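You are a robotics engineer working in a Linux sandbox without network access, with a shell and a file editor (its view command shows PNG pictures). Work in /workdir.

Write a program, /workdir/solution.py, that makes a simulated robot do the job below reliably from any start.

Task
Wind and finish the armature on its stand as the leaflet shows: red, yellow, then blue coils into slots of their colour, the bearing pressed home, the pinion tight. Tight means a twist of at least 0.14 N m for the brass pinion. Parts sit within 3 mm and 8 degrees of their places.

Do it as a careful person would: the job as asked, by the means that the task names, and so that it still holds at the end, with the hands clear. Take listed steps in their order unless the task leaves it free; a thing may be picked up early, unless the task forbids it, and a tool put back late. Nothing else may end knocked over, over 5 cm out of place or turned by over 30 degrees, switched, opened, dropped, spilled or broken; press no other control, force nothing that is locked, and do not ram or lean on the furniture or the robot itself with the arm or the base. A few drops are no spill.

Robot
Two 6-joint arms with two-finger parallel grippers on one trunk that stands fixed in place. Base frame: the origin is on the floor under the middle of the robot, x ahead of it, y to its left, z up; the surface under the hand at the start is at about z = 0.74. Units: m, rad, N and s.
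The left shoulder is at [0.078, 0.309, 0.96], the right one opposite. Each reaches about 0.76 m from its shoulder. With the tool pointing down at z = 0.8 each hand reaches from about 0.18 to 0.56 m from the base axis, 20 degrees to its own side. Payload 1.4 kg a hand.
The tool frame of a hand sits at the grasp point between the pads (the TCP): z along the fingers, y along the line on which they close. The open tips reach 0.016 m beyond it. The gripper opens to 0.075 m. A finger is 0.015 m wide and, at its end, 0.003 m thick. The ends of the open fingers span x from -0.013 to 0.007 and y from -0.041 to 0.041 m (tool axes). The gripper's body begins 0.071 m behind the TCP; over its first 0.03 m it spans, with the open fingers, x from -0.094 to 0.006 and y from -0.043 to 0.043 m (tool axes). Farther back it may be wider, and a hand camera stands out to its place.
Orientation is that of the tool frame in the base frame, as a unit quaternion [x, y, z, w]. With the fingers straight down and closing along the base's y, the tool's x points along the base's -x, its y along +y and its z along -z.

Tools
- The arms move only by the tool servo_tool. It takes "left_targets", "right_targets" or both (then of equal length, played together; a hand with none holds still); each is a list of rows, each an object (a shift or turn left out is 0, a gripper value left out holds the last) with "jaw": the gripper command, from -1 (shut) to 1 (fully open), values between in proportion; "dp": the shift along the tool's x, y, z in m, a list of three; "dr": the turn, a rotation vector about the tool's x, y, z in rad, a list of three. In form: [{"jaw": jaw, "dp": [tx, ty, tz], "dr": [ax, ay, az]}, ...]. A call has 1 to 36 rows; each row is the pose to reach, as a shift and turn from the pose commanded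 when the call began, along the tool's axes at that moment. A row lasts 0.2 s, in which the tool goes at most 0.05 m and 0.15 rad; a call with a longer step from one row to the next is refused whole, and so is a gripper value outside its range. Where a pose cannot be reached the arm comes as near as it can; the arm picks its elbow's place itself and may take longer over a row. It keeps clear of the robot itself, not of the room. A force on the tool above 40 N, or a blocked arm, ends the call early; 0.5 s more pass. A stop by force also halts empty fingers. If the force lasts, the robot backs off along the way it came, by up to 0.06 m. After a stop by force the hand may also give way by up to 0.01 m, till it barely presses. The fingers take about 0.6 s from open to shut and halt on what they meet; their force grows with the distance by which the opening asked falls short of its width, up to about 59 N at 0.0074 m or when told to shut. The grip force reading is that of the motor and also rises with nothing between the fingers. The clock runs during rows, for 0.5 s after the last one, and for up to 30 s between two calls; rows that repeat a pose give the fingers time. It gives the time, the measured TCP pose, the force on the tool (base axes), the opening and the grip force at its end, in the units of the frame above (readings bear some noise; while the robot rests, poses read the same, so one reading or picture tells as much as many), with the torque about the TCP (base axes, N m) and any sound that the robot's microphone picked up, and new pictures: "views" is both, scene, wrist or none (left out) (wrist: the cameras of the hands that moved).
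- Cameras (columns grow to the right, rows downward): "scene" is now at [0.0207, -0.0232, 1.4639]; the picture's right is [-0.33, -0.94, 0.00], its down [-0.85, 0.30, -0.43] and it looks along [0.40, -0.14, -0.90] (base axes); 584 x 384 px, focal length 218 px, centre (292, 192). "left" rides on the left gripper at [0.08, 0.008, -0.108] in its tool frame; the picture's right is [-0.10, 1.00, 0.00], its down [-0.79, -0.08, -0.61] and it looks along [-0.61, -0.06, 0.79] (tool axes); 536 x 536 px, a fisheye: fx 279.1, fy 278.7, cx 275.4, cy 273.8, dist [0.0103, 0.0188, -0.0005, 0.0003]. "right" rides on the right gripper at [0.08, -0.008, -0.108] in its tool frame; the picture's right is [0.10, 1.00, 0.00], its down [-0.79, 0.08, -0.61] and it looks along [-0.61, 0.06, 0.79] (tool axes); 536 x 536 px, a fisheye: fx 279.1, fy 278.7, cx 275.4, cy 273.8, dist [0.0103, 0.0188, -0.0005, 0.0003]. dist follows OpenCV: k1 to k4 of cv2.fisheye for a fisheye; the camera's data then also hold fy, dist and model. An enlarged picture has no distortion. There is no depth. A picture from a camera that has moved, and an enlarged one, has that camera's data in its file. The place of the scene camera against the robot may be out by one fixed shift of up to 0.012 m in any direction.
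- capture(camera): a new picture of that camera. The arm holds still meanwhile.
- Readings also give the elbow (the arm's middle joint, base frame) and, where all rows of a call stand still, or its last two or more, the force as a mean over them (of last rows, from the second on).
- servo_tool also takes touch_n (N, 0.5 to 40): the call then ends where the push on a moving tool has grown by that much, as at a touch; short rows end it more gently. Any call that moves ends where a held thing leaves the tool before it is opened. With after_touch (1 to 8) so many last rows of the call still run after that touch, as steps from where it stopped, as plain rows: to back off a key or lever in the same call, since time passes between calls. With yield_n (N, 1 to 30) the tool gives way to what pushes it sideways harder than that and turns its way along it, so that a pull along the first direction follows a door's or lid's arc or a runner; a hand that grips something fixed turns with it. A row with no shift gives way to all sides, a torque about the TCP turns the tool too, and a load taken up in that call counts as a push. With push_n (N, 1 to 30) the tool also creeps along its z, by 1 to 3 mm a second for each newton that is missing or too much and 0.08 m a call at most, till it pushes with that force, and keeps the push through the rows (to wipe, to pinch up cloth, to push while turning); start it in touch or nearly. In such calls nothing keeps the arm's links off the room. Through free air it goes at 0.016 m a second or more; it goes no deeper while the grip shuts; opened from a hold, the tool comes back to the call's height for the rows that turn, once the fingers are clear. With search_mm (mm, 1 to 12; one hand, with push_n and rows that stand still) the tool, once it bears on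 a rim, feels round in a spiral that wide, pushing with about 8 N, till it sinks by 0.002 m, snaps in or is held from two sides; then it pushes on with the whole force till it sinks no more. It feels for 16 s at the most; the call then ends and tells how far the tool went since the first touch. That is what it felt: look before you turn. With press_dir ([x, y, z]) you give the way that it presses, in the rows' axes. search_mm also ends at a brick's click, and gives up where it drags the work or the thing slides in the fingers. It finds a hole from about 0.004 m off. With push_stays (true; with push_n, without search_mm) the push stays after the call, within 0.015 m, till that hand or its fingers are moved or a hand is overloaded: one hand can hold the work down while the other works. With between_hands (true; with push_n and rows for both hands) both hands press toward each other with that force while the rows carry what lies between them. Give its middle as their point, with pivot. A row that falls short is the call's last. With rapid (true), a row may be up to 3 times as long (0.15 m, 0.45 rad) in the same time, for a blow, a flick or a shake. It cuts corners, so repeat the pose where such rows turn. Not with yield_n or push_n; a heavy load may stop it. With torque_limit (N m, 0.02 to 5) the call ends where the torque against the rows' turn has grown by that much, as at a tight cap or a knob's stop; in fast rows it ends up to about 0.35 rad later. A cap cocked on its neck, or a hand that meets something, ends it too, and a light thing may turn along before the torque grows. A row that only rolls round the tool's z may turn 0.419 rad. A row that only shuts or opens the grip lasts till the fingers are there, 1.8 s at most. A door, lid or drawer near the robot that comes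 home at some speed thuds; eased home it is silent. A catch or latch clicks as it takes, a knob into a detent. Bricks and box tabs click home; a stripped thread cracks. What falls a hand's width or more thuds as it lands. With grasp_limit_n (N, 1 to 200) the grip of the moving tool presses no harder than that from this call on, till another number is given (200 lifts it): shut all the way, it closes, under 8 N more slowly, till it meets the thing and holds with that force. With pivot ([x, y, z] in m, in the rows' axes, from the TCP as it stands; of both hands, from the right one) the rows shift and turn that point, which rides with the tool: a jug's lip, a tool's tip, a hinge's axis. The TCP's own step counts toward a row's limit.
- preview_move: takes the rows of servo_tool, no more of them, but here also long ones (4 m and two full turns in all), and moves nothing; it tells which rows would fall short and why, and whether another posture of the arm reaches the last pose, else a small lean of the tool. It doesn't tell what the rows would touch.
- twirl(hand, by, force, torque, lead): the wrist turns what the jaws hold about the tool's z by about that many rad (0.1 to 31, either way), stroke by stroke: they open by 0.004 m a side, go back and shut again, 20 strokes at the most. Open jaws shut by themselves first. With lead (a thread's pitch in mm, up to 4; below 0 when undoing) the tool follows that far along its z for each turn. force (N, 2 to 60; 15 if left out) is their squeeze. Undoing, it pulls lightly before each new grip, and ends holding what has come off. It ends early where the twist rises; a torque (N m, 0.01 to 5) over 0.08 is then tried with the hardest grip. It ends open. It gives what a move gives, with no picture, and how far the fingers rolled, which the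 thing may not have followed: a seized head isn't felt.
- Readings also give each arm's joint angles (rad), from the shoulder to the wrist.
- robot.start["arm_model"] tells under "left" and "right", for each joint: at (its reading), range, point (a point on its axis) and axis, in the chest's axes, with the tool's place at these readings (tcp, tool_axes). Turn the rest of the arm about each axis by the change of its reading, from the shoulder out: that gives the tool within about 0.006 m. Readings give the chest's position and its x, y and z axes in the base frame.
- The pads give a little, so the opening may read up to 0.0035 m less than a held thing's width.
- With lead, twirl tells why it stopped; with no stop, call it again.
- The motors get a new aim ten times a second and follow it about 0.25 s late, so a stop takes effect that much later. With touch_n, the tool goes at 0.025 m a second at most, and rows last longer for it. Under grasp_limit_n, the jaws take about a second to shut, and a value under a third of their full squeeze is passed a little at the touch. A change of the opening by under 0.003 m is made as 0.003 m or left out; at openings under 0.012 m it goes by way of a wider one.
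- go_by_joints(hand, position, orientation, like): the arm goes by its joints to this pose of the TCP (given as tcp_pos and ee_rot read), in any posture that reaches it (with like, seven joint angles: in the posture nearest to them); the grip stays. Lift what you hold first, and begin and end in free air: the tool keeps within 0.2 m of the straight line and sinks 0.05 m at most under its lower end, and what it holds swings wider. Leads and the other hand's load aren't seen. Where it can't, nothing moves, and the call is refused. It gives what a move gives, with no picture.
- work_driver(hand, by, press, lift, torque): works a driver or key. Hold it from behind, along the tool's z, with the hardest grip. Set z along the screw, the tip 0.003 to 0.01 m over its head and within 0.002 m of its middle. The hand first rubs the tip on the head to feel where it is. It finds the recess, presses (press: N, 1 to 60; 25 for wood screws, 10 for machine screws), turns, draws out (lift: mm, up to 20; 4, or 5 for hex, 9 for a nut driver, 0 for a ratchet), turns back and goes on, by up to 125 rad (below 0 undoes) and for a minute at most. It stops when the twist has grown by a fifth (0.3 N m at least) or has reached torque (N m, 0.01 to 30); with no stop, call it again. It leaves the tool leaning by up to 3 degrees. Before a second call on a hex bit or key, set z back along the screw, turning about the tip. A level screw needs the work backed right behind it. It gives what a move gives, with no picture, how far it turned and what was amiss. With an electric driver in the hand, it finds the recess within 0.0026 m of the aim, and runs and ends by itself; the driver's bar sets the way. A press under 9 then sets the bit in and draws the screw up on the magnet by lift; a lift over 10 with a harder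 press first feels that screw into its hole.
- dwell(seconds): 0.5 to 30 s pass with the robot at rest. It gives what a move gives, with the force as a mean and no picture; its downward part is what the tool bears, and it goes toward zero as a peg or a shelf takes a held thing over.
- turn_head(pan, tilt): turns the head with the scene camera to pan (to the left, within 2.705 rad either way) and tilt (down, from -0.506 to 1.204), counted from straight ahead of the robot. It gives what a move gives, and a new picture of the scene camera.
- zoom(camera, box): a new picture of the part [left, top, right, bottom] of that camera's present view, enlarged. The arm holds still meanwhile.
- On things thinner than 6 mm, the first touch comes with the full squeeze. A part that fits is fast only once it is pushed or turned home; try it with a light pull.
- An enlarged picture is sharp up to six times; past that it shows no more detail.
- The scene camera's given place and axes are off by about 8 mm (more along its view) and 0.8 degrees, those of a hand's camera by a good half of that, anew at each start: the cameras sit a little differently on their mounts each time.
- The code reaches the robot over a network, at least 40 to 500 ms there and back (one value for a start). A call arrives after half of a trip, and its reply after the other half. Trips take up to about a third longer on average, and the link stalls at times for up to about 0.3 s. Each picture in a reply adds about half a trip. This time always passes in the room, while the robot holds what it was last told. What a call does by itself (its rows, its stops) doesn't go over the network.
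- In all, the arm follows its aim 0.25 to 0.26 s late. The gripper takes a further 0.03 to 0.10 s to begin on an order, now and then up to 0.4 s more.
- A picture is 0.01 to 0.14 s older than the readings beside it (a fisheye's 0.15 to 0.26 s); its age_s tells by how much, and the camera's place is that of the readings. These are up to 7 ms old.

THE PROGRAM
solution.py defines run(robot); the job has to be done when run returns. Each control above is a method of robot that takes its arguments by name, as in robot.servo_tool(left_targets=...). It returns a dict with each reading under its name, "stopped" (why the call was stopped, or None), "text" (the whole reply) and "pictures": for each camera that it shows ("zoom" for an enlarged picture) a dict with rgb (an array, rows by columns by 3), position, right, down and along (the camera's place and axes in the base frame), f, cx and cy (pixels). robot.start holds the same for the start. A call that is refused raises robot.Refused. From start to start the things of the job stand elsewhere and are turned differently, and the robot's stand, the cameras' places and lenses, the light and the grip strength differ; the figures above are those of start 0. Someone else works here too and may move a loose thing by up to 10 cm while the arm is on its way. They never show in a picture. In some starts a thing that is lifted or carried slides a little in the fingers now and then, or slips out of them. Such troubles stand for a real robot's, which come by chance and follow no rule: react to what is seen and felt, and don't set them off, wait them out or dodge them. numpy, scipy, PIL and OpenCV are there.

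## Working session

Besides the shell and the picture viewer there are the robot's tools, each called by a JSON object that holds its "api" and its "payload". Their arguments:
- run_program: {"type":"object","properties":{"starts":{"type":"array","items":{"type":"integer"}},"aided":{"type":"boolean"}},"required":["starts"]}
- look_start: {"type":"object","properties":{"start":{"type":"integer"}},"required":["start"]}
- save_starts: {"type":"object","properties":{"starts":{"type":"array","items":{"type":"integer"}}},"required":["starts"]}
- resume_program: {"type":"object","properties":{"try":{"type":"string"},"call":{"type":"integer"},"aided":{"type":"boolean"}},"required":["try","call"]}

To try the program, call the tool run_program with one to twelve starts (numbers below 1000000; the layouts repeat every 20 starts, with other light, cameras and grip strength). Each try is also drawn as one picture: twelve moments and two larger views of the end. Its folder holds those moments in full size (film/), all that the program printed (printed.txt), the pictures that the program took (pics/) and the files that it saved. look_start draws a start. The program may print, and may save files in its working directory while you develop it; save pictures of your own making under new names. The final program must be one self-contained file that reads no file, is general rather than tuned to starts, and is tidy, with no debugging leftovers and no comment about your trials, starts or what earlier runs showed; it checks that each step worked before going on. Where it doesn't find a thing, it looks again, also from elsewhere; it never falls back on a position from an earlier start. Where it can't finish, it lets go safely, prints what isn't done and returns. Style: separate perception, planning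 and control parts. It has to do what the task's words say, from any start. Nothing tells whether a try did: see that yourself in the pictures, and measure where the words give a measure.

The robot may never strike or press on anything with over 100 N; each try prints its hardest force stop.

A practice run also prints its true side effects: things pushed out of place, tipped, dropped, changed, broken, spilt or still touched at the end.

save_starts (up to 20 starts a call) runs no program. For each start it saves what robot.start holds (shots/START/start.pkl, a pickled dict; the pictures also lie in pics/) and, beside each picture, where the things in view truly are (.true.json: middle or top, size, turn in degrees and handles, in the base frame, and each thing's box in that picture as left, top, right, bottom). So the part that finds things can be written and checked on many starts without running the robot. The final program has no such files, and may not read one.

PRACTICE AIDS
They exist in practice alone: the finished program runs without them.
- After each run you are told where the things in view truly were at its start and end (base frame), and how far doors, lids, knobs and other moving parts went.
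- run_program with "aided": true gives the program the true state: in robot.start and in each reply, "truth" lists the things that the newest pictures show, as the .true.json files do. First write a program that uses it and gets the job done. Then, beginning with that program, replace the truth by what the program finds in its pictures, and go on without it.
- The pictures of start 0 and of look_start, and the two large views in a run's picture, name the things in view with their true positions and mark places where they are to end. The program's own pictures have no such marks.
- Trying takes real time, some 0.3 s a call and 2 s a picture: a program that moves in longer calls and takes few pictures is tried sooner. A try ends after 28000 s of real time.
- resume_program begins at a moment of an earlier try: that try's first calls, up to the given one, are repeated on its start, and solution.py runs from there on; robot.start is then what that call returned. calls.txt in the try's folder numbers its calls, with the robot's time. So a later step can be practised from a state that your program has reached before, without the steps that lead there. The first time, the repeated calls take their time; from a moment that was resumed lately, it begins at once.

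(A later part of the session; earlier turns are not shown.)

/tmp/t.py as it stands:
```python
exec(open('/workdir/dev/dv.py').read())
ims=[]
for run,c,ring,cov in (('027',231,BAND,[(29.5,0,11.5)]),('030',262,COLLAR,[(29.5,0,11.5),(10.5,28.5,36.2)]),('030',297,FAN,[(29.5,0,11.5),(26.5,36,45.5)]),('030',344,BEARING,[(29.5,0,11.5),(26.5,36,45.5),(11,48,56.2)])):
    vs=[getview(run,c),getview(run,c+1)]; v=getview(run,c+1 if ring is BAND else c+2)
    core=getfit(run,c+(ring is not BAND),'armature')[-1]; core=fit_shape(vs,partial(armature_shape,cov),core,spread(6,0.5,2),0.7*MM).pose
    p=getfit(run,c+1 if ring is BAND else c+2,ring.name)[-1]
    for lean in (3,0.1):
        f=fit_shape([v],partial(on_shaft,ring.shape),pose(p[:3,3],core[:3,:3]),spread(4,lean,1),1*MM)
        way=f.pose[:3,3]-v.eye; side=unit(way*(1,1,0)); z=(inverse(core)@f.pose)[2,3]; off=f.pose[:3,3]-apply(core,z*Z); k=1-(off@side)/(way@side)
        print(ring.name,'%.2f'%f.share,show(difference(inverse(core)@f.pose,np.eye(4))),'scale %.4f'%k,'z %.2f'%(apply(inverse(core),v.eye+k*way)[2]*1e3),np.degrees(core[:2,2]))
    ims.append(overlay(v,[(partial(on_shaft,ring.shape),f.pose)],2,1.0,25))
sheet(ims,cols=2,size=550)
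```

```bash
cd /workdir && cat src/50_kinematics.py src/55_plan.py src/57_grasps.py
```

```text
# ======================================================================================
# Planning: the arm's kinematics
# ======================================================================================

JOINTS = [0, 1, 3, 4, 5, 6]


class Kinematics:
    """One arm's six joints, from the model that the robot gives at the start."""

    def __init__(self, start, side):
        model, chest = start["arm_model"][side], np.array(start["chest position"])
        self.home = np.array(model["at"])[JOINTS]
        self.low, self.high = np.array(model["range"])[JOINTS].T
        self.points = np.array(model["point"])[JOINTS] + chest
        self.axes = unit(np.array(model["axis"])[JOINTS])
        self.crosses = [np.cross(np.eye(3), axis) for axis in self.axes]
        self.tool = pose(model["tcp"] + chest, Rotation.from_matrix(np.transpose(model["tool_axes"])).as_matrix())

    def corrected(self, errors):
        """The same arm with errors in its six joint readings and in the place of its base."""
        other = copy.copy(self)
        other.home, other.points, other.tool = self.home - errors[:6], self.points + errors[6:], shifted(self.tool, errors[6:])
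        return other

    def chain(self, joints):
        """The tool's pose and its Jacobian."""
        link, axes, points = np.eye(4), [], []
        for axis, cross, point, angle in zip(self.axes, self.crosses, self.points, joints - self.home):
            axes.append(link[:3, :3] @ axis)
            points.append(apply(link, point))
            turn = np.eye(3) + np.sin(angle) * cross + (1 - np.cos(angle)) * cross @ cross
            link = link @ pose(point - turn @ point, turn)
        tool = link @ self.tool
        return tool, np.vstack([np.cross(axes, tool[:3, 3] - np.array(points)).T, np.transpose(axes)])

    def forward(self, joints):
        return self.chain(joints)[0]

    def bearing(self, point):
        """The direction in which the arm reaches out to this point."""
        way = point - self.points[0]
        return np.arctan2(way[1], way[0])

    def solve(self, goal, joints=None):
        """The joint angles for a tool pose, limits aside, or None where the arm is too short."""
        if joints is None:
            bearing = self.bearing(goal[:3, 3])
            turn = wrap(np.arctan2(-goal[0, 1], goal[1, 1]) - bearing)
            joints = np.array([self.axes[0, 2] * bearing, 0.6, 1.3, 1.0, np.pi / 2, np.sign(self.axes[5, 2]) * turn])
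        for _ in range(30):
            tool, jacobian = self.chain(joints)
            error = difference(goal, tool)
            if np.abs(error).max() < 1e-6:
                return joints
            step = np.linalg.solve(jacobian.T @ jacobian + 1e-6 * np.eye(6), jacobian.T @ error)
            joints = joints + step * min(1.0, 0.5 / np.abs(step).max())
        return None

    def margin(self, joints):
        """How far the joints are from their nearest limit; the stretched elbow counts as one."""
        if joints is None:
            return -np.pi
        return min((joints - self.low).min(), (self.high - joints).min(), 0.55 * (joints[2] - 0.3))


def hand_axes(heading, tilt):
    """Fingers down, the camera looking along heading, the tips swung ahead by tilt."""
    return rotation(heading * Z) @ rotation(-tilt * Y) @ np.diag([-1.0, 1.0, -1.0])


# ======================================================================================
# Planning: grasps and routes that keep clear of the things on the bench
# ======================================================================================

TIP, CORNER = np.array([(1.5, 0, 16), (5.5, 0, 16)]) * MM


def spanned(corners, count):
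    """Points along the sides of a closed polygon."""
    corners = np.asarray(corners, float)
    return np.vstack([np.linspace(a, b, count, endpoint=False) for a, b in zip(corners, np.roll(corners, -1, 0))])


def hand_points(opening, mount):
    """Points on the fingers, the gripper's body, the wrist and the camera on its stalk, in the tool's frame."""
    half = opening / MM / 2
    fingers = [spanned([(6, side * y, z), (6, side * (y + thick), z), (back, side * (y + thick), z), (back, side * y, z)], 3)
               for side in (-1, 1) for y, thick, back, z in
               ((half, 3, -5, 16), (half, 5, -15, 5), (half, 8, -28, -10), (half, 14, -42, -27), (half, 22, -62, -45), (half, 30, -94, -62))]
    body = [spanned(rectangle(50, 50, z) - 44 * X, 6) for z in (-71, -105)]
    wrist = rings((36, -135), (36, -170), (42, -210), count=10) - 44.5 * X
    camera = apply(mount, np.vstack([spanned(rectangle(12, 12, z), 2) for z in (-2, -26)]) * MM) / MM
    stalk = [np.linspace(camera.mean(0), (-15, 0, -150), 12) + corner for corner in rectangle(5, 5)[:, ::-1]]
    return np.vstack([*fingers, *body, wrist, camera, *stalk]) * MM


class Obstacles:
    """Named groups of upright blocks, each a level line with a radius and the height of its top."""

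    def __init__(self):
        self.groups = {}

    def post(self, name, middle, *profile):
        self.groups[name] = [np.r_[middle[:2], middle[:2], radius * MM, BENCH + top * MM] for radius, top in profile]

    def walls(self, name, frame, *blocks):
        self.groups[name] = [np.r_[apply(frame, np.r_[a, 0] * MM)[:2], apply(frame, np.r_[b, 0] * MM)[:2], radius * MM, BENCH + top * MM]
                             for a, b, radius, top in blocks]

    def clearance(self, points, but=()):
        blocks = np.array([block for name, group in self.groups.items() if name not in but for block in group])
        way, offset = blocks[:, 2:4] - blocks[:, :2], points[:, None, :2] - blocks[:, :2]
        share = np.clip((offset * way).sum(-1) / ((way ** 2).sum(-1) + 1e-12), 0, 1)
        beside = np.linalg.norm(offset - share[..., None] * way, axis=-1) - blocks[:, 4]
        above = points[:, 2:] - blocks[:, 5]
        return float(np.where((beside > 0) & (above > 0), np.hypot(beside, above), np.maximum(beside, above)).min())


def hand_at(tip, heading, tilt):
    """The tool's pose with the middle of the fingertips at this point."""
    axes = hand_axes(heading, tilt)
    return pose(tip - axes @ TIP, axes)


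def within_reach(kinematics, goal):
    """The joints for this pose or, out of reach, for the pose leant outward by as little as will do."""
    across = np.cross(radial(kinematics.bearing(goal[:3, 3])), Z)
    for lean in np.arange(0, 31, 3) * DEG:
        joints = kinematics.solve(nudged(goal, np.r_[ORIGIN, lean * across]))
        if kinematics.margin(joints) > 2 * DEG:
            return joints
    return None


def nearest_pose(kinematics, goal):
    joints = within_reach(kinematics, goal)
    if joints is None:
        raise Unfinished(f"{goal[:3, 3].round(3)} is out of reach")
    return kinematics.forward(joints)


SEARCH_TILES = [(0.58, -0.2), (0.56, -0.4), (0.4, -0.45), (0.38, -0.25), (0.33, -0.05), (0.58, 0.02), (0.56, 0.25), (0.38, 0.3), (0.4, 0.1)]


def vantage(kinematics, spot):
    """A pose high over the bench from which the hand's camera sees round this spot."""
    bearing = kinematics.bearing(spot)
    return nearest_pose(kinematics, hand_at(spot - 0.1 * radial(bearing) + 0.2 * Z, bearing, 5 * DEG))


def plan_route(kinematics, joints, goal, points, obstacles):
    """Joint waypoints to a goal that keep these points of the hand and its load clear, over the lowest way."""
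    def room(first, second):
        count = int(np.abs(second - first).max() / 0.04) + 2
        return min(obstacles.clearance(apply(kinematics.forward(first + share * (second - first)), points))
                   for share in np.linspace(0, 1, count))

    start, end = kinematics.forward(joints), kinematics.forward(goal)
    wanted = [min(0.02, room(ends, ends) - 0.003) for ends in (joints, goal)]
    if room(joints, goal) > 0.02:
        return [goal]
    for height in np.arange(min(start[2, 3], end[2, 3]), 1.08, 0.015):
        up, down = (within_reach(kinematics, shifted(frame, max(height - frame[2, 3], 0) * Z)) for frame in (start, end))
        if up is None or down is None:
            continue
        if room(up, down) > min(0.02, room(up, up) - 0.002, room(down, down) - 0.002) > 0.008 \
                and room(joints, up) > wanted[0] and room(down, goal) > wanted[1]:
            return [up, down, goal]
    return None


# ======================================================================================
# Planning: which hand carries a thing, and how it takes hold of it
# ======================================================================================

SEAT, SOCKET_FLOOR, SOCKET_DEPTH = 105.7 * MM, BENCH + 11 * MM, 31 * MM
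CORE_END, CORE_WEIGHT = -94.7 * MM * Z, 5.4
CORE_POINTS = rings((30, 0), (30, -26), (7, -60), (7, -94), count=12) * MM
COIL_DEPTH, COIL_ENTRY = 34 * MM, 15 * MM
COIL_WIDTH, COIL_OPENING = 50.4 * MM, 64 * MM
COIL_HOVER = pose((0, 3 * MM, 36 * MM))


def coil_mouths(name):
    """The two poses, in the core's frame, in which a coil of this colour stands on its slots."""
    first = 60 * list(COIL_COLOURS).index(name) - 90
    return [upright(ORIGIN, (first + half) * DEG) @ pose(5.95 * MM * Y) for half in (0, 180)]


def wound_core(name):
    """The core's shape while the coils of this colour go in."""
    return partial(core_shape, heads=COIL_HEIGHTS[name] - COIL_DEPTH / MM)


def rack_mouth(place, bow):
    return shifted(in_rack(place, bow), (RACK_TOP - RACK_FLOOR) * MM * Z)


def coil_points(name):
    top = COIL_HEIGHTS[name]
    return np.array([(x, 0, z) for x in (-25, 25) for z in np.linspace(0, top - 5, 5)] + [(0, 6, top - 7), (0, 6, top)]) * MM


def lifted(frame, *heights):
    return [shifted(frame, height * Z) for height in heights]


def rating(hand, tools, opening, but=()):
    """How well a hand takes these poses: 0 with room to spare, less near a limit, an obstacle or a stretched elbow."""
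    margin, elbow = 20 * DEG, 1.0
    for tool in tools:
        joints = hand.kinematics.solve(tool)
        margin = min(margin, hand.kinematics.margin(joints))
        if margin < 3 * DEG:
            return -np.inf
        elbow = min(elbow, joints[2])
    points = hand_points(opening, hand.mount)
    room = min(hand.obstacles.clearance(apply(tool, points), but) for tool in tools)
    return -0.5 * (20 - margin / DEG) - 1.5 * max(9 - margin / DEG, 0) - 150 * (1 - elbow) ** 2 - 3 * max(8 - room / MM, 0)


def plan_core(hands, core, seat):
    """The hand, its grasp, and the way round that the core goes into the stand."""
    best = (-np.inf,)
    for hand in hands:
        for turn in np.arange(0, 360, 10) * DEG:
            grasp = hand_at(-13 * MM * Z, turn, 15 * DEG)
            for goal in (seat, seat @ upright(ORIGIN, np.pi)):
                cost = sum(wrap(facing(frame @ grasp) - hand.kinematics.bearing(frame[:3, 3])) ** 2 for frame in (core, goal))
                if -cost > best[0]:
                    score = rating(hand, lifted(core @ grasp, 0, 0.06) + lifted(goal @ grasp, 0, 0.055), hand.OPEN, ("core",)) - cost
                    best = max(best, (score, hand, grasp, inverse(seat) @ goal), key=lambda plan: plan[0])
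    if best[0] < -45:
        raise Unfinished("no hand can bring the core to the stand")
    return best[1:]


Carry = namedtuple("Carry", "score hand grasp place into")


def coil_grasp(name, side, tilt):
    """The hand astride a coil, its tips set so far past the legs that these cross the middle of the pads."""
    tip = max(COIL_HEIGHTS[name] - 28, 25) * Z + 5.5 * np.sin(tilt * DEG) * side * Y
    return hand_at(tip * MM, side * np.pi / 2, tilt * DEG)


def plan_coil(hands, bench, place, gone, mouths):
    """For each mouth, the score and the carries that bring a coil there: at once, or by way of free places in the rack."""
    name, bow = bench.coils[place]

    @cache
    def ease(hand, station, side, tilt):
        grasp = coil_grasp(name, side, tilt)
        if isinstance(station, int):
            mouth = bench.places["core"] @ mouths[station]
            return rating(hand, [mouth @ grasp, shifted(mouth @ COIL_HOVER @ grasp, 0.005 * Z)], COIL_OPENING, (*gone, *ARMATURE))
        if station[1] < 0:
            return ease(hand, (station[0], 1), -side, tilt)
        return rating(hand, lifted(bench.places["rack"] @ in_rack(*station) @ grasp, 0, 0.02, 0.055), COIL_OPENING, (*gone, "rack"))

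    def extend(routes, end):
        best = -np.inf, []
        for (start, (score, carries)), hand, side, tilt in product(routes.items(), hands, (1, -1), range(4, 49, 4)):
            score += ease(hand, start, side, tilt) - 8 - 0.2 * abs(tilt - 27) - 0.5 * max(tilt - 34, 0)
            if score > best[0] and score + ease(hand, end, side, tilt) > best[0]:
                score += ease(hand, end, side, tilt)
                best = score, carries + [Carry(score, hand, coil_grasp(name, side, tilt), start[0], end)]
        return best

    routes = first = {(place, bow): (0.0, [])}
    for _ in range(2):
        routes = {end: extend(routes, end) for end in product(bench.free_places() | gone, (1, -1))} | first
    return [extend(routes, k) for k in range(len(mouths))]


def plan_winding(hands, bench, name, mouths):
    """The carries for the coil of this colour that goes first; the last one ends at the index of its mouth."""
    places, options = {place for place, coil in bench.coils.items() if coil[0] == name}, []
    for place in places:
        later = [plan_coil(hands, bench, other, places, mouths) for other in places - {place}]
        for k, (score, carries) in enumerate(plan_coil(hands, bench, place, {place}, mouths)):
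            options.append((score + sum(max(plans[k - 1][0], -100) for plans in later), score, carries))
    _, score, carries = max(options, key=lambda option: option[0])
    if score < -90:
        raise Unfinished(f"no hand can bring a {name} coil to its slots")
    return carries


RING_SEATS = {BAND: 1.2 * MM, COLLAR: 28.5 * MM, FAN: 36 * MM, BEARING: 46.9 * MM, PINION: 55.2 * MM}
RING_GRIPS = {BAND: 4 * MM, COLLAR: 2.8 * MM, FAN: 2.8 * MM, BEARING: 2.8 * MM, PINION: 8 * MM}
ARMATURE = ("core", "coils", *(f"fitted {ring.name}" for ring in RINGS))
TOP, SHOULDER, HEADS = SHAFT_TOP * MM, 47 * MM, 27 * MM
RING_GATES = {BAND: [(HEADS, 1 * MM)], COLLAR: [(TOP, 0.8 * MM), (SHOULDER, 0.5 * MM)],
              FAN: [(TOP, 0.8 * MM), (SHOULDER, 0.5 * MM)], BEARING: [(TOP, 0.45 * MM)], PINION: [(TOP, 0.45 * MM)]}
RING_DROPS = {BAND: 4 * MM, COLLAR: 36 * MM, FAN: 40 * MM, BEARING: 58 * MM, PINION: 62 * MM}
RING_RESTS = {BAND: 3.5 * MM, COLLAR: 30.5 * MM, FAN: 38 * MM, BEARING: 52 * MM, PINION: 62.5 * MM}
SCREW_TILT, SCREW_OPENING, TIGHT = 10 * DEG, 38 * MM, 0.35


def ring_opening(ring):
    return min(2 * ring.radius + 18 * MM, Arm.OPEN)


def ring_squeeze(ring):
    return 15 if ring is BAND else 35


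def ring_points(ring):
    return rings((ring.radius, 0), (ring.radius, ring.height), count=12)


def facing(tool):
    """The heading in which a hand's camera looks."""
    return np.arctan2(-tool[0, 1], tool[1, 1])


def over(core, height, grasp, heading):
    """The tool's pose that holds a ring on the core's axis, at this height."""
    return core @ upright(height * Z, heading - heading_of(core) - facing(grasp)) @ grasp


def best_heading(hand, tip, tilt, opening, heights, but):
    """The score and the heading with which a hand best brings its tips to a point and sees it."""
    best = -np.inf, 0.0
    for turn in sorted(range(-105, 106, 15), key=abs):
        cost, heading = 0.03 * abs(turn), hand.kinematics.bearing(tip) + turn * DEG
        if -cost > best[0]:
            tools = lifted(hand_at(tip, heading, tilt), *heights)
            sight = np.linspace(apply(tools[0], hand.mount[:3, 3]), tip + 0.02 * Z, 12)
            blocked = max(0.012 - hand.obstacles.clearance(sight, but), 0) / MM
            best = max(best, (rating(hand, tools, opening, but) - cost - blocked, heading))
    return best


def plan_ring(hands, ring, place, core):
    """The hand, its tilt, and its headings on the bench and at the shaft, for fitting a ring."""
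    best, grip, opening = (-np.inf,), RING_GRIPS[ring] * Z, ring_opening(ring)
    for tilt in (20, 25, 15, 30, 10, 35, 40):
        for hand in hands:
            cost = 0.3 * abs(tilt - 20)
            if -cost - 1 > best[0]:
                pick = best_heading(hand, place[:3, 3] + grip, tilt * DEG, opening, (0, 0.04), (ring.name,))
                put = best_heading(hand, apply(core, grip), tilt * DEG, opening, (RING_SEATS[ring], 0.09), ARMATURE)
                best = max(best, (pick[0] + put[0] - cost, hand, tilt * DEG, pick[1], put[1]), key=lambda plan: plan[0])
    if best[0] < -45:
        raise Unfinished(f"no hand can bring the {ring.name} to the shaft")
    return best[1:]


def plan_strokes(hands, tip):
    """The hand that turns farthest about the upright through this point, and its first and last heading."""
    best = (0.0,)
    for hand in hands:
        bearing, ends = hand.kinematics.bearing(tip), []
        for way in (1, -1):
            fits = lambda turn: hand.kinematics.margin(hand.kinematics.solve(hand_at(tip, bearing + way * turn, SCREW_TILT))) > 6 * DEG
            ends.append(bearing + way * max(takewhile(fits, np.arange(0, 91, 10) * DEG), default=0))
        best = max(best, (ends[0] - ends[1], hand, *ends), key=lambda plan: plan[0])
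    if best[0] < 30 * DEG:
        raise Unfinished("no hand can turn the pinion")
    return best[1:]
```

```bash
cd /workdir && cat src/60_arm.py src/65_hand.py src/70_bench.py
```

```text
# ======================================================================================
# Control: one arm with soft, sticky joints
# ======================================================================================

class Unfinished(Exception):
    """A step that could not be done."""


class Mishap(Unfinished):
    """Something went amiss that a fresh look and a new try may put right."""


def eased(rows):
    """The parts of a way that are done after each row, where it takes so many rows at full pace."""
    count = max(1, int(np.ceil(1.5 * rows)))
    even = np.arange(1, count + 1) / count
    return even - 0.7 * np.sin(2 * np.pi * even) / (2 * np.pi)


class Arm:
    """Moves one arm by its joints, leading each by as much as its friction holds it back."""

    OPEN = 75 * MM
    STEP, TURN, ROWS, JERK = 0.045, 0.135, 36, 0.013
    SAG = np.array([-2, -3.2, -5.5, -0.7, -0.5, -0.5]) * 1e-3
    FRICTION = np.array([10.5, 33, 19.5, 27.5, 19, 17.5]) * 1e-3
    FRICTION_BY_REACH = np.array([0, 55, 0, 0, 0, 0]) * 1e-3
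    PRELOAD = np.array([4, 0, 0, 0, 7, 7]) * 1e-3
    STIFFNESS = np.array([80.0, 80, 80, 10, 10, 10])
    READING_ERRORS = np.array([15, 15, 15, 60, 60, 60, 12, 12, 8]) * 1e-3
    SIGHTING_ERRORS = spread(3, 0.4, 0.7)

    def __init__(self, robot, side):
        self.robot, self.side = robot, side
        self.as_read = self.kinematics = Kinematics(robot.start, side)
        self.errors, self.doubt = np.zeros(9), np.diag(self.READING_ERRORS ** 2)
        self.aim, self.weight = self.as_read.home.copy(), 0.0
        self.leads = {sign: self.SAG + sign * self.FRICTION for sign in (-1, 1)}
        self.note(robot.start)

    def note(self, reply):
        """Takes in the readings of a reply; the joint angles are refined by the finer pose reading."""
        read = lambda name: np.array(reply[f"{self.side}_{name}"], float)
        coarse = read("joint angles")[JOINTS]
        tool, jacobian = self.as_read.chain(coarse)
        miss = difference(pose(read("tcp_pos"), Rotation.from_quat(read("ee_rot")).as_matrix()), tool)
        weights = np.repeat([3.0, 0.5], 3)
        self.joints = coarse + np.linalg.lstsq(np.vstack([jacobian * weights[:, None], np.eye(6)]),
                                               np.r_[miss * weights, np.zeros(6)], rcond=None)[0]
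        self.tool = self.kinematics.forward(self.joints)
        self.force, self.width, self.reply = read("force"), float(read("width")), reply

    def calibrate(self, seen, known):
        """Learns the errors of the readings from a landmark; returns where it is seen with them removed."""
        in_hand = inverse(self.tool) @ seen
        slope = np.hstack([self.kinematics.chain(self.joints)[1], np.eye(6, 3)])
        gain = self.doubt @ slope.T @ np.linalg.inv(slope @ self.doubt @ slope.T + np.diag(self.SIGHTING_ERRORS ** 2))
        self.errors = self.errors + gain @ difference(known @ inverse(in_hand), self.tool)
        self.doubt = self.doubt - gain @ slope @ self.doubt
        self.kinematics = self.as_read.corrected(self.errors)
        self.tool = self.kinematics.forward(self.joints)
        return self.tool @ in_hand

    def send(self, aims, opening=None, **options):
        """Plays these joint aims, a row each; a step too long for one row is split."""
        aims = np.clip(aims, self.kinematics.low + 0.004, self.kinematics.high - 0.004)
        rows, last = [], self.aim
        for aim in aims:
            step = difference(self.as_read.forward(aim), self.as_read.forward(last))
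            count = int(max(norm(step[:3]) / self.STEP, norm(step[3:]) / self.TURN)) + 1
            rows += [last + (aim - last) * (k + 1) / count for k in range(count)]
            last = aim
        jaw = {} if opening is None else {"jaw": float(np.clip(2 * opening / self.OPEN - 1, -1, 1))}
        for first in range(0, len(rows), self.ROWS):
            part = rows[first:first + self.ROWS]
            back = inverse(self.as_read.forward(self.aim))
            steps = [back @ self.as_read.forward(aim) for aim in part]
            targets = [{"dp": step[:3, 3].tolist(), "dr": rotation_vector(step[:3, :3]).tolist(), **jaw} for step in steps]
            self.note(self.robot.servo_tool(**{f"{self.side}_targets": targets}, **options))
            self.aim = self.joints.copy() if "the measured one" in self.reply["text"] else part[-1]
            if self.reply["stopped"]:
                return False
        return True

    def aim_for(self, joints, ways=0):
        """The aim that draws each joint its way (1 or -1), or leaves it to friction with room to either side (0)."""
        rise = self.kinematics.chain(joints)[1][2]
        friction = (self.leads[1] - self.leads[-1]) / 2 + self.FRICTION_BY_REACH * (rise[3] - rise[1] - 0.44)
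        middle = joints + self.weight * rise / self.STIFFNESS + (self.leads[1] + self.leads[-1]) / 2
        return middle + np.where(ways, ways * friction, self.PRELOAD)

    def led(self, path):
        """The aims that draw the joints along this path, which begins where they are."""
        aims, ways = [], np.zeros(6)
        for before, after in zip(path, path[1:]):
            moving = (np.abs(after - before) > 2e-4) & (np.abs(path - path[0]).max(0) > 1.5e-3)
            ways = np.where(moving, np.sign(after - before), ways)
            if not aims:
                aims.append(0.15 * self.aim_for(before) + 0.85 * self.aim_for(before, ways))
            aims.append(self.aim_for(after, ways))
        return aims

    def follow(self, path, opening=None, learn=0.0):
        """Runs along a joint path and comes to rest at its end; learns this share of what the joints fall short."""
        path = np.array([self.joints, *path])
        aims = self.led(path)
        if not self.send(aims + [aims[-1], self.aim_for(path[-1])], opening):
            raise Mishap(self.reply["stopped"])
        way, miss = path[-1] - path[-2], np.clip(path[-1] - self.joints, -0.01, 0.01)
        for sign in (-1, 1):
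            self.leads[sign] += learn * miss * ((sign * way > 2e-4) & (sign * (path[-1] - path[0]) > 0.002))

    def joints_for(self, goal, joints=None):
        joints = self.kinematics.solve(goal, joints)
        if self.kinematics.margin(joints) < 0:
            raise Mishap(f"the {self.side} arm cannot reach {goal[:3, 3].round(3)}")
        return joints

    def travel(self, route, opening=None, pace=0.035):
        """Goes through free air by way of these joint angles."""
        path, last = [], self.joints
        for joints in route:
            step = difference(self.kinematics.forward(joints), self.kinematics.forward(last))
            length = max(norm(step[:3]), norm(step[3:]) / 3, np.abs(joints - last).max() / 3)
            if length > 1e-3 or joints is route[-1]:
                path += list(last + eased(length / pace)[:, None] * (joints - last))
                last = joints
        self.follow(path, opening, 0.3)

    def line(self, goal, pace):
        step, joints, path = difference(goal, self.tool), self.joints, []
        swing = np.abs(self.joints_for(goal) - joints)[:4].max()
        for share in eased(max(norm(step[:3]), norm(step[3:]) / 3, swing / 3.5) / pace):
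            joints = self.joints_for(nudged(self.tool, share * step), joints)
            path.append(joints)
        return path

    def slide(self, goal, opening=None, pace=0.008, learn=0.5):
        """Goes to a pose along a straight line."""
        self.follow(self.line(goal, pace), opening, learn)

    def dipped(self, point, depth):
        """The joints once the shoulder alone has lowered this point of the tool; that way it cannot stray."""
        shoulder = self.kinematics.chain(self.joints)[1][:, 1]
        rise = shoulder[2] + np.cross(shoulder[3:], point - self.tool[:3, 3])[2]
        return self.joints - depth / rise * np.eye(6)[1]

    def dip(self, point, depth, learn=0.0):
        step = self.dipped(point, depth) - self.joints
        self.follow(self.joints + eased(abs(depth) / 0.004)[:, None] * step, learn=learn)

    def push(self, force):
        """Bears down on what the tool touches, through the shoulder; tells whether something snapped home."""
        aims = []
        for share in (0.15, 0.3, 0.45, 0.6, 0.75, 0.9, 1, 1, 1, 1, 0.75, 0.5, 0.25, 0):
            self.weight = -share * force
            aims.append(self.aim_for(self.joints, np.eye(6)[1]))
        self.send(aims)
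        snapped = "snap" in str(self.reply.get("heard"))
        self.send([self.aim_for(self.joints)] * 2)
        return snapped

    def settle(self, goal, slack):
        """Slides to a pose and makes sure of its height."""
        self.slide(goal)
        for _ in range(3):
            if abs(self.tool[2, 3] - goal[2, 3]) > slack:
                self.dip(self.tool[:3, 3], self.tool[2, 3] - goal[2, 3], 0.8)

    def trim(self, point, shift, tolerance, turn=0.0):
        """Shifts a point of the tool sideways, and turns it about the upright, by the wrist's joints alone.

        A joint at rest breaks loose with a jerk, so for a small step it goes past its goal and comes back.
        """
        carried, goal, start = apply(inverse(self.tool), point), point + shift, self.tool
        for _ in range(8):
            point, jacobian = apply(self.tool, carried), self.kinematics.chain(self.joints)[1][:, 3:]
            slope = np.vstack([(jacobian[:3] + np.cross(jacobian[3:].T, point - self.tool[:3, 3]).T)[:2], jacobian[5]])
            miss, step = np.r_[(goal - point)[:2], turn - difference(self.tool, start)[5]], np.zeros(6)
            count = 3 if abs(miss[2]) > 0.8 * DEG else 2
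            step[3:3 + count] = np.linalg.solve(slope[:count, :count], miss[:count])
            step[3:5] *= np.abs(step[3:5]) * np.linalg.norm(slope[:2, :2], axis=0) > 0.65 * tolerance
            if not step.any() or abs(goal[2] - point[2]) > 5 * MM or norm(miss[:2]) > norm(shift[:2]) + 3 * MM:
                return
            past = self.joints + step + np.sign(step) * (np.abs(step) < self.JERK) * self.JERK
            self.follow([past, past, self.joints + step], learn=0.2)

    def swung(self, point, turns):
        """The path that turns the hand about the upright through a point while shoulder and elbow stand still."""
        free, weights = [0, 3, 4, 5], np.array([1, 1, 0.2, 0.03, 0.03, 0.3])
        path, joints = [], self.joints.copy()
        for turn in turns:
            goal = upright(point, turn) @ pose(-point) @ self.tool
            for _ in range(3):
                tool, jacobian = self.kinematics.chain(joints)
                joints[free] += np.linalg.lstsq(jacobian[:, free] * weights[:, None], difference(goal, tool) * weights, rcond=None)[0]
            path.append(joints.copy())
        return path

    def swing(self, point, turn):
        self.follow(self.swung(point, turn * eased(abs(turn) / 0.125)))

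    def twist(self, point, turn, torque):
        """Turns what the fingers hold, step by step, till it resists with this torque; tells whether it did."""
        way, resisted = int(np.sign(turn * self.kinematics.chain(self.joints)[1][5, 5])), 0.0
        for aim in self.led(np.array([self.joints, *self.swung(point, np.arange(0, turn, np.sign(turn) * 0.05)[1:])])):
            if resisted < torque and self.send([aim]):
                resisted = way * (self.aim - self.joints - self.leads[way])[5] * self.STIFFNESS[5]
                log("    twist %.2f" % resisted, "%.1f" % (self.joints[5] / DEG), "w %.1f" % (self.width / MM))  #dev
        self.send([self.aim_for(self.joints)] * 2)
        return resisted >= torque

    def set_jaw(self, opening, rows=1, **options):
        self.send([self.aim] * rows, opening, **options)


# ======================================================================================
# Control: cameras, and an arm that sees what it does
# ======================================================================================

class Camera:
    def __init__(self, robot, name, picture):
        self.robot, self.name = robot, name
        self.lens, self.white = View(picture), bench_white(picture)

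    def look(self, point, radius):
        """An enlarged picture that shows this much round a point."""
        half = radius * self.lens.pixels_per_metre(point) * self.lens.size / self.lens.size.min()
        half = np.clip(half, self.lens.size / 12, 0.45 * self.lens.size)
        middle = np.clip(self.lens.project(point), half, self.lens.size - half)
        box = np.rint(np.r_[middle - half, middle + half]).astype(int).tolist()
        view = View(self.robot.zoom(camera=self.name, box=box)["pictures"]["zoom"], self.white)
        view.pose = self.lens.pose
        return view


class Hand(Arm):
    """An arm with its camera, which keeps clear of the obstacles."""

    def __init__(self, robot, side, obstacles):
        super().__init__(robot, side)
        self.camera = Camera(robot, side, robot.start["pictures"][side])
        self.mount = inverse(self.tool) @ self.camera.lens.pose
        self.obstacles, self.parked, self.fingers_seen = obstacles, False, False
        self.grasp, self.load, self.source, self.gripped = None, np.zeros((0, 3)), None, 0.0

    def look(self, point, radius):
        self.camera.lens.pose = self.tool @ self.mount
        return self.camera.look(point, radius)

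    def find_fingers(self):
        """Learns how the camera truly sits from where it sees the fingers."""
        view, shape = self.look(self.tool[:3, 3], 0.058), partial(fingers_shape, self.width)
        sight = unit(self.tool[:3, 3] - view.eye)
        starts = [slide_onto(view, shape, shifted(self.tool, depth * sight), 0.016)[0] for depth in (-0.008, 0, 0.008)]
        fit = max((fit_shape([view], shape, self.tool, spread(8, 0.6, 0.6), 4 * MM, start) for start in starts), key=lambda fit: fit.share)
        if fit.share > 0.6:
            self.mount, self.fingers_seen = inverse(fit.pose) @ view.pose, True

    def go(self, goal, opening=None):
        """Goes to a pose over whatever stands in the way."""
        points, self.parked = hand_points(max(self.width, opening or 0), self.mount), False
        if self.grasp is not None:
            points = np.vstack([points, apply(inverse(self.grasp), self.load)])
        route = plan_route(self.kinematics, self.joints, self.joints_for(goal), points, self.obstacles)
        if route is None:
            raise Unfinished(f"the {self.side} hand has no free way to {goal[:3, 3].round(3)}")
        self.travel(route, opening)

    def park(self):
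        out = 1 if self.side == "left" else -1
        if not self.parked:
            self.go(pose((0.22, out * 0.5, 1.0), hand_axes(out * 45 * DEG, 10 * DEG)), self.OPEN)
        self.parked = True

    @property
    def held(self):
        """The pose of the thing in the fingers."""
        return self.tool @ inverse(self.grasp)

    def rise(self, height):
        """Goes straight up or, at the end of its reach, swings up by the shoulder."""
        goal = shifted(self.tool, height * Z)
        if self.kinematics.margin(self.kinematics.solve(goal)) > 2 * DEG:
            self.slide(goal, learn=0)
        else:
            self.dip(self.tool[:3, 3], -height)

    def line_up(self, sight, point, tolerance, slack=3 * MM):
        """Looks and corrects till a point of the tool is where the goal that sight() gives would put it."""
        for attempt in range(8):
            goal = sight()
            miss, turn = apply(goal, point()) - apply(self.tool, point()), difference(goal, self.tool)[3:]
            if abs(miss[2]) > slack or norm(miss[:2]) > 4 * MM or norm(turn) > 2.5 * DEG:
                self.slide(goal)
            elif max(norm(miss[:2]) / tolerance, abs(turn[2]) / (1.5 * DEG)) > max(1, attempt / 4):
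                self.trim(apply(self.tool, point()), miss, tolerance, turn[2])
            else:
                return
        raise Mishap(f"the {self.side} hand does not come to rest where it should")

    def insert(self, name, sight, end, depth, tolerance):
        """Lowers the held thing's end, a point in its own frame, this deep into a hole.

        sight(hidden) gives the tool's pose for that end at the hole's mouth, while so much of the thing is hidden.
        """
        def above():
            nonlocal mouth
            mouth = sight(0.0)
            return shifted(mouth, 6 * MM * Z)

        mouth = sight(0.0)
        self.slide(shifted(mouth, 0.02 * Z))
        for _ in range(4):
            self.line_up(above, lambda: apply(inverse(self.grasp), end), tolerance)
            self.slide(shifted(mouth, -depth * Z), learn=0)
            if (sight(depth) - self.tool)[2, 3] > 0.55 * depth:
                return
            self.rise(0.014)
        raise Mishap(f"the {name} does not go in")

    def grip(self, name, width, force):
        """Shuts the fingers on a thing of this width."""
        self.set_jaw(width - 10 * MM, 3, grasp_limit_n=force)
        if not -4.5 * MM < self.width - width < 2.5 * MM:
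            raise Mishap(f"the {name} is not between the fingers")
        self.gripped = self.width

    def lift(self, grasp, load, height, weight=0.0):
        """Takes up what the fingers have gripped; load is its outline, as points in its own frame."""
        self.grasp, self.load, self.weight, self.source = grasp, load, weight, self.tool @ inverse(grasp)
        self.rise(height)

    def release(self, opening):
        if self.weight:
            self.weight = 0.0
            self.send([self.aim_for(self.joints)] * 2)
        self.set_jaw(min(opening, self.OPEN), 3)
        self.grasp = self.source = None

    def withdraw(self):
        """Puts back where it came from what is still carried, lets go and parks."""
        if self.parked:
            return
        self.set_jaw(None)
        if self.source is not None and abs(self.width - self.gripped) < 3.5 * MM:
            with suppress(Unfinished):
                self.go(shifted(self.source @ self.grasp, 0.04 * Z))
                self.slide(self.source @ self.grasp, learn=0)
        self.weight *= self.width > self.gripped - 3.5 * MM
        self.release(self.width + 14 * MM)
        with suppress(Unfinished):
            self.rise(0.03)
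        self.park()


# ======================================================================================
# The job: where things are, and looking for them
# ======================================================================================

class Bench:
    """What is known of the things on the bench, from the head's camera."""

    TILES = [(0.47, -0.3), (0.47, -0.02), (0.47, 0.2), (0.33, -0.45), (0.6, -0.45), (0.3, -0.15), (0.6, -0.15), (0.35, 0.3)]

    def __init__(self, robot):
        self.robot, self.obstacles = robot, Obstacles()
        self.places, self.coils, self.leaflet, self.camera = {}, {}, None, None
        self.obstacles.post("unseen", ORIGIN, (1000, 175))

    def turn_head(self, pan=-0.2, tilt=0.8):
        self.camera = Camera(self.robot, "scene", self.robot.turn_head(pan=pan, tilt=tilt)["pictures"]["scene"])

    def note_leaflet(self):
        self.leaflet = find_leaflet(self.camera.look(np.array([0.55, -0.08, BENCH]), 0.36))
        if self.leaflet is not None:
            left, right = self.leaflet
            frame = upright(right, np.arctan2(*(left - right)[1::-1]))
            self.obstacles.walls("leaflet", frame, *[((0, -20 - 0.25 * top), (norm(left - right) / MM, -20 - 0.25 * top), 30, top)
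                                                     for top in (40, 90, 150, 210, 280)])

    def could_stand(self, thing, eye, point):
        taken = [name for name in ("stand", "rack", "holder") if name in self.obstacles.groups and name != thing.name]
        free = all(self.obstacles.clearance(point[None], set(self.obstacles.groups) - {name}) > 0 for name in taken)
        foot = np.r_[point[:2], BENCH]
        return 0.18 < point[0] < 0.78 and abs(point[1]) < 0.7 and free and before_leaflet(self.leaflet, eye, foot)

    def survey(self, things, look=None, tiles=TILES, radius=0.17):
        """Looks over the bench for these things, with the head unless told otherwise; returns those not found."""
        missing, look = list(things), look or self.camera.look
        for x, y in tiles:
            if not missing:
                break
            view = look(np.array([x, y, BENCH]), radius)
            for thing in list(missing):
                for guess, score in thing.sightings(view, partial(self.could_stand, thing, view.eye))[:2]:
                    if score > 0.45 and self.confirm(thing, guess, look):
                        missing.remove(thing)
                        break
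        return missing

    def confirm(self, thing, guess, look):
        view = look(guess[:3, 3], thing.radius * 1.6 + 0.01)
        start, score = thing.best_heading(view, guess, 4 * MM) if not thing.squared else slide_onto(view, thing.shape, guess, 0.012)
        fit = fit_shape([view], thing.shape, start, spread(8, 0.7, 4), 3 * MM)
        log("  found", thing.name, mm(on_bench(view, fit.pose, thing.origin)[:3, 3]), "%.2f %.2f" % (score, fit.share))  #dev
        if score < 0.5 and fit.share < 0.5:
            return False
        self.note(thing, upright(on_bench(view, fit.pose, thing.origin)[:3, 3], wrap(heading_of(fit.pose), np.pi)))
        return True

    def note(self, thing, frame):
        self.places[thing.name] = frame
        if thing is STAND:
            self.obstacles.walls("stand", frame, *[((x, -45), (x, 45), 18, 14) for x in (-33, 0, 33)], ((0, 0), (0, 0), 21, 43))
        elif thing is RACK:
            self.obstacles.walls("rack", frame, *[((x, -110), (x, 110), 19, RACK_TOP) for x in (-18, 18)])
        elif thing is CORE:
            top = (frame[2, 3] - BENCH) / MM
            self.obstacles.post("core", frame[:3, 3], (30, top), (7, top + 29), (5.5, top + 67))
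            if "stand" not in self.places or norm((frame - self.places["stand"])[:2, 3]) > 0.04:
                self.obstacles.post("holder", frame[:3, 3], (26, 28))
        else:
            self.obstacles.post(thing.name, frame[:3, 3], (thing.radius / MM, thing.height / MM))

    def note_coil(self, place, name, bow):
        self.coils[place] = name, bow
        y = RACK_PLACES[place] + 2 * bow
        self.obstacles.walls(place, self.places["rack"], ((-21, y), (21, y), 4.5, RACK_FLOOR + COIL_HEIGHTS[name]))

    def free_places(self):
        return set(range(len(RACK_PLACES))) - set(self.coils)

    def survey_coils(self):
        rack = self.places["rack"]
        for place in list(self.coils):
            self.forget(place)
        for place, coil in find_coils(self.camera.look(rack[:3, 3] + 0.03 * Z, 0.095), rack).items():
            self.note_coil(place, *coil)

    def forget(self, name):
        for record in (self.places, self.coils, self.obstacles.groups):
            record.pop(name, None)
```

```bash
cd /workdir && cat dev/t.py; cat dev/dbg.py dev/full.py dev/rest.py build.sh; cat dev/dv.py | head -80
```

```text
exec(open('/workdir/dev/dv.py').read())
import re,time
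def landmark(view, shape, known, reach):
    sight, leeway, best = unit(known[:3, 3] - view.eye), spread(25, 6, 6), None
    starts = [slide_onto(view, shape, shifted(known, depth * sight) @ upright(ORIGIN, turn * DEG), reach)
              for depth in np.arange(-0.03, 0.031, 0.01) for turn in (-4, 0, 4)]
    for start, _ in sorted(starts, key=lambda match: -match[1])[:4]:
        for r in (6 * MM, 2 * MM):
            fit = fit_shape([view], shape, known, leeway, r, start); start = fit.pose
        best = fit if best is None or fit.share > best.share else best
    return best
for pre in sys.argv[1:]:
  for d in sorted(glob.glob('/workdir/runs/%s*'%pre)):
    run=d.split('/')[-1]; out=[]; t0=time.time()
    job=loadck(d+'/ck_prepare.pkl')[1]
    for i,m in enumerate([m for l in open(d+'/log.txt') if (m:=re.match(r'\[(\d+)\]   calibrate (\w+) (\w+)',l))][:4]):
        c=int(m[1]); s,g,lw,r,f=getfit(run,c,m[3]); v=getview(run,c); old=fit_shape([v],s,f,lw,1*MM)
        new=landmark(v,s,job.bench.places[m[3]],0.015 if i%2 else 0.04); dd=difference(new.pose,old.pose)
        out.append('%s %.2f>%.2f %4.1f'%(m[3][0],old.share,new.share,norm(dd[:3])/MM))
    print(run,' | '.join(out),'%.0fs'%(time.time()-t0))
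# ---- development harness (not part of the final program)
import pickle,io,os,time,traceback
np.set_printoptions(precision=2,suppress=True,linewidth=200)
class Proxy:
    def __init__(s,robot,calls=0): s.robot=robot; s.calls=calls; s.start=robot.start; s.Refused=robot.Refused; s.truth={}
    def __getattr__(s,name):
        f=getattr(s.robot,name)
        def call(**k):
            s.calls+=1; r=f(**k)
            for t in (r.get('truth') or []): s.truth.setdefault(t['name'],[]); 
            if r.get('truth'): s.last_truth=r['truth']
            if 'zoom' in (r.get('pictures') or {}): s.rgb=r['pictures']['zoom']['rgb']
            with open('replies.txt','a') as fh: fh.write('[%d] %s %s\n%s\n'%(s.calls,name,{a:(len(b) if a.endswith('targets') else b) for a,b in k.items()},r['text']))
            if r.get('stopped'): print('   [%d] STOPPED %s'%(s.calls,r['stopped']))
            if r.get('heard'): print('   [%d] heard %s'%(s.calls,r['heard']))
            return r
        return call
PX=None
class _P(pickle.Pickler):
    def persistent_id(s,o):
        if isinstance(o,Proxy): return 'PX'
        if isinstance(o,Thing) or (callable(o) and getattr(o,'__name__',None) in globals() and globals()[o.__name__] is o and getattr(o,'__module__',None)==__name__):
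            return next((k for k,v in globals().items() if v is o),None)
class _U(pickle.Unpickler):
    def persistent_load(s,k): return globals()[k]
def checkpoint(name,job):
    with open('ck_%s.pkl'%name,'wb') as f: _P(f).dump((PX.calls,job))
    print('== checkpoint',name,'call',PX.calls)
def restore(robot,path):
    global PX
    PX=Proxy(robot); PX.calls,job=_U(open(path,'rb')).load(); return job
def begin(robot):
    global PX
    PX=Proxy(robot); return PX
def mm(v): return np.round(np.asarray(v)*1e3,1)
def show(d): return '%s %s'%(mm(d[:3]),np.round(np.degrees(d[3:]),1))
def log(*a): print('[%d]'%PX.calls,*a)
def _overlay(view,shape,frame):
    im=np.clip(view.rgb*(150/max(60,np.median(view.rgb))),0,255).astype(np.uint8)
    p=Probes(view,shape,frame); p.scan(5); m=p.misses(frame) if len(p.points) else []
    for uv,x in zip(p.pixels,m):
        cv2.circle(im,tuple(np.rint(uv*8).astype(int)),9,(0,255,0) if abs(x)<1.2 else (255,160,0) if abs(x)<6 else (255,0,255),-1,cv2.LINE_AA,3)
    return im
_locate=locate
def locate(view,shape,guess,leeway,reach):
    fit=_locate(view,shape,guess,leeway,reach); name=getattr(shape,'func',shape).__name__[:-6]
    os.makedirs('fits',exist_ok=True)
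    cv2.imwrite('fits/%03d_%s.jpg'%(PX.calls,name),_overlay(view,shape,fit.pose)[...,::-1],[1,92])
    with open('fits/%03d_%s.pkl'%(PX.calls,name),'wb') as f: _P(f).dump((view.pose,PX.calls,shape,guess,leeway,reach,fit.pose))
    with open('fits/log.txt','a') as f: f.write('[%d] %s share %.2f off %s doubt %s\n'%(PX.calls,name,fit.share,show(difference(fit.pose,guess)),show(fit.doubt)))
    return fit
class J: pass
def rep(a,goal,tag):
    log(tag,show(difference(goal,a.tool)),'dq',mm(a.aim-a.joints),'F',a.force,'w %.1f'%(a.width*1e3))
_follow=Arm.follow
def _f(s,path,opening=None,learn=0.0):
    q0=s.joints.copy(); leads={k:v.copy() for k,v in s.leads.items()}; path=list(path)
    try: _follow(s,path,opening,learn)
    finally:
        with open('moves.pkl','ab') as f: pickle.dump((PX.calls,s.side,q0,np.array(path),s.joints.copy(),leads,s.weight,learn,s.aim.copy()),f)
Arm.follow=_f
def keep(name,v): pickle.dump((v.rgb.astype(np.float16),v.pose,v.focal,v.centre),open('%s.pkl'%name,'wb'))
_look=Camera.look
def _l(s,point,radius):
    v=_look(s,point,radius); os.makedirs('views',exist_ok=True)
    pickle.dump((s.white,v.pose,v.focal,v.centre,cv2.imencode('.png',PX.rgb)[1]),open('views/%03d.pkl'%PX.calls,'wb')); return v
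Camera.look=_l
import sys,builtins
def log(*a):
    with open('log.txt','a') as f: builtins.print('[%d]'%PX.calls,*a,file=f)
    if VERBOSE: builtins.print('[%d]'%PX.calls,*a)
VERBOSE=False
def print(*a,**k):
    if k: return builtins.print(*a,**k)
    log(*a)
    if not VERBOSE and not str(a[0]).startswith('=='): builtins.print('[%d]'%PX.calls,*a)
_run=run
_persist=Job.persist
def _p(s,step):
    r=_persist(s,step); n=getattr(step,'args',None); n=(n[0] if isinstance(n[0],str) else n[0].name) if n else step.__name__
    checkpoint(n,s); return r
Job.persist=_p
def run(robot):
    try: _run(begin(robot))
    except Exception: print(traceback.format_exc()[-1200:])
def carry_on(robot,path,skip):
    job=restore(robot,path)
    for h in job.hands: h.set_jaw(None)
    steps=job.steps()[skip:]
    try:
        while steps:
            job.persist(steps[0][1]); steps.pop(0)
    except (Unfinished,robot.Refused) as reason: print('stopped',reason); print(traceback.format_exc()[-900:])
    job.stand_clear()
_persist=Job.persist
def _p(s,step):
    r=_persist(s,step); n=getattr(step,'args',None); n=(n[0] if isinstance(n[0],str) else n[0].name) if n else step.__name__
    checkpoint(n,s); return r
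Job.persist=_p
#!/bin/sh
# usage: build.sh [extra.py]   (with an extra file the dev harness and the "#dev" lines are included)
cd /workdir
if [ -n "$1" ]; then cat src/*.py dev/dbg.py "$@" > solution.py; else cat src/*.py | grep -v '#dev$' > solution.py; fi
python3 -m py_compile solution.py
# dev helpers: loads src modules into one namespace
import glob,pickle,json,os,sys
for _f in sorted(glob.glob('/workdir/src/*.py')): exec(compile(open(_f).read(),_f,'exec'))
np.set_printoptions(precision=3,suppress=True,linewidth=200)
def loadpic(path):
    if path.endswith('.pkl'): return pickle.load(open(path,'rb'))
    d=json.load(open(path[:-4]+'.json')); d={k:(np.array(v) if isinstance(v,list) else v) for k,v in d.items()}
    d['rgb']=cv2.imread(path)[...,::-1].copy(); return d
def overlay(view,items,scale=2,gain=1.3,crop=None):
    im=np.clip(view.rgb*gain,0,255).astype(np.uint8)
    im=cv2.resize(im,None,fx=scale,fy=scale,interpolation=cv2.INTER_CUBIC)
    allp=[]
    for shape,frame in items:
        p=Probes(view,shape,frame); p.scan(5); m=p.misses(frame) if len(p.points) else []
        for uv,mm in zip(p.pixels,m):
            c=(0,255,0) if abs(mm)<1.2 else (255,160,0) if abs(mm)<6 else (255,0,255)
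            cv2.circle(im,tuple(np.rint(((uv+0.5)*scale-0.5)*8).astype(int)),int(8*1.2),c,-1,cv2.LINE_AA,3)
        allp.append(p.pixels)
    if crop and sum(map(len,allp)):
        a=np.vstack(allp)*scale; lo=np.maximum(a.min(0)-crop,0).astype(int); hi=(a.max(0)+crop).astype(int)
        im=im[lo[1]:hi[1],lo[0]:hi[0]]
    return im
def sheet(ims,out='/workdir/view/a.png',cols=3,size=None,labels=None):
    if size: ims=[cv2.resize(i,None,fx=size/max(i.shape[:2]),fy=size/max(i.shape[:2]),interpolation=cv2.INTER_AREA) for i in ims]
    h=max(i.shape[0] for i in ims); w=max(i.shape[1] for i in ims); rows=(len(ims)+cols-1)//cols
    M=np.zeros((h*rows,w*cols,3),np.uint8)
    for k,i in enumerate(ims):
        M[k//cols*h:k//cols*h+i.shape[0],k%cols*w:k%cols*w+i.shape[1]]=i
        if labels: cv2.putText(M,str(labels[k]),(k%cols*w+3,k//cols*h+14),0,0.45,(255,255,0),1,cv2.LINE_AA)
    cv2.imwrite(out,M[...,::-1])
def loadview(path):
    rgb,p,f,c=pickle.load(open(path,'rb')); v=View.__new__(View); v.rgb=rgb.astype(np.float32); v.pose=p; v.focal=f; v.centre=c; v.dist=None; v.size=np.array(v.rgb.shape[1::-1]); return v
class _U(pickle.Unpickler):
    def persistent_load(s,k): return globals().get(k)
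    def find_class(s,m,n):
        return globals()[n] if n in globals() and not m.startswith(('numpy','functools')) else super().find_class(m,n)
def loadck(path): return _U(open(path,'rb')).load()
def rundir(run): return glob.glob('/workdir/runs/%s*'%run)[0]
def getview(run,call):
    w,p,f,c,png=pickle.load(open(rundir(run)+'/views/%03d.pkl'%call,'rb'))
    v=View(dict(rgb=cv2.imdecode(png,1),position=p[:3,3],right=p[:3,0],down=p[:3,1],along=p[:3,2],f=f[0],fy=f[1],cx=c[0]+0.5,cy=c[1]+0.5),w); return v
def getfit(run,call,name): return loadck(rundir(run)+'/fits/%03d_%s.pkl'%(call,name))[2:]
def show(d): return '%s %s'%(np.round(d[:3]*1e3,2),np.round(np.degrees(d[3:]),2))
```

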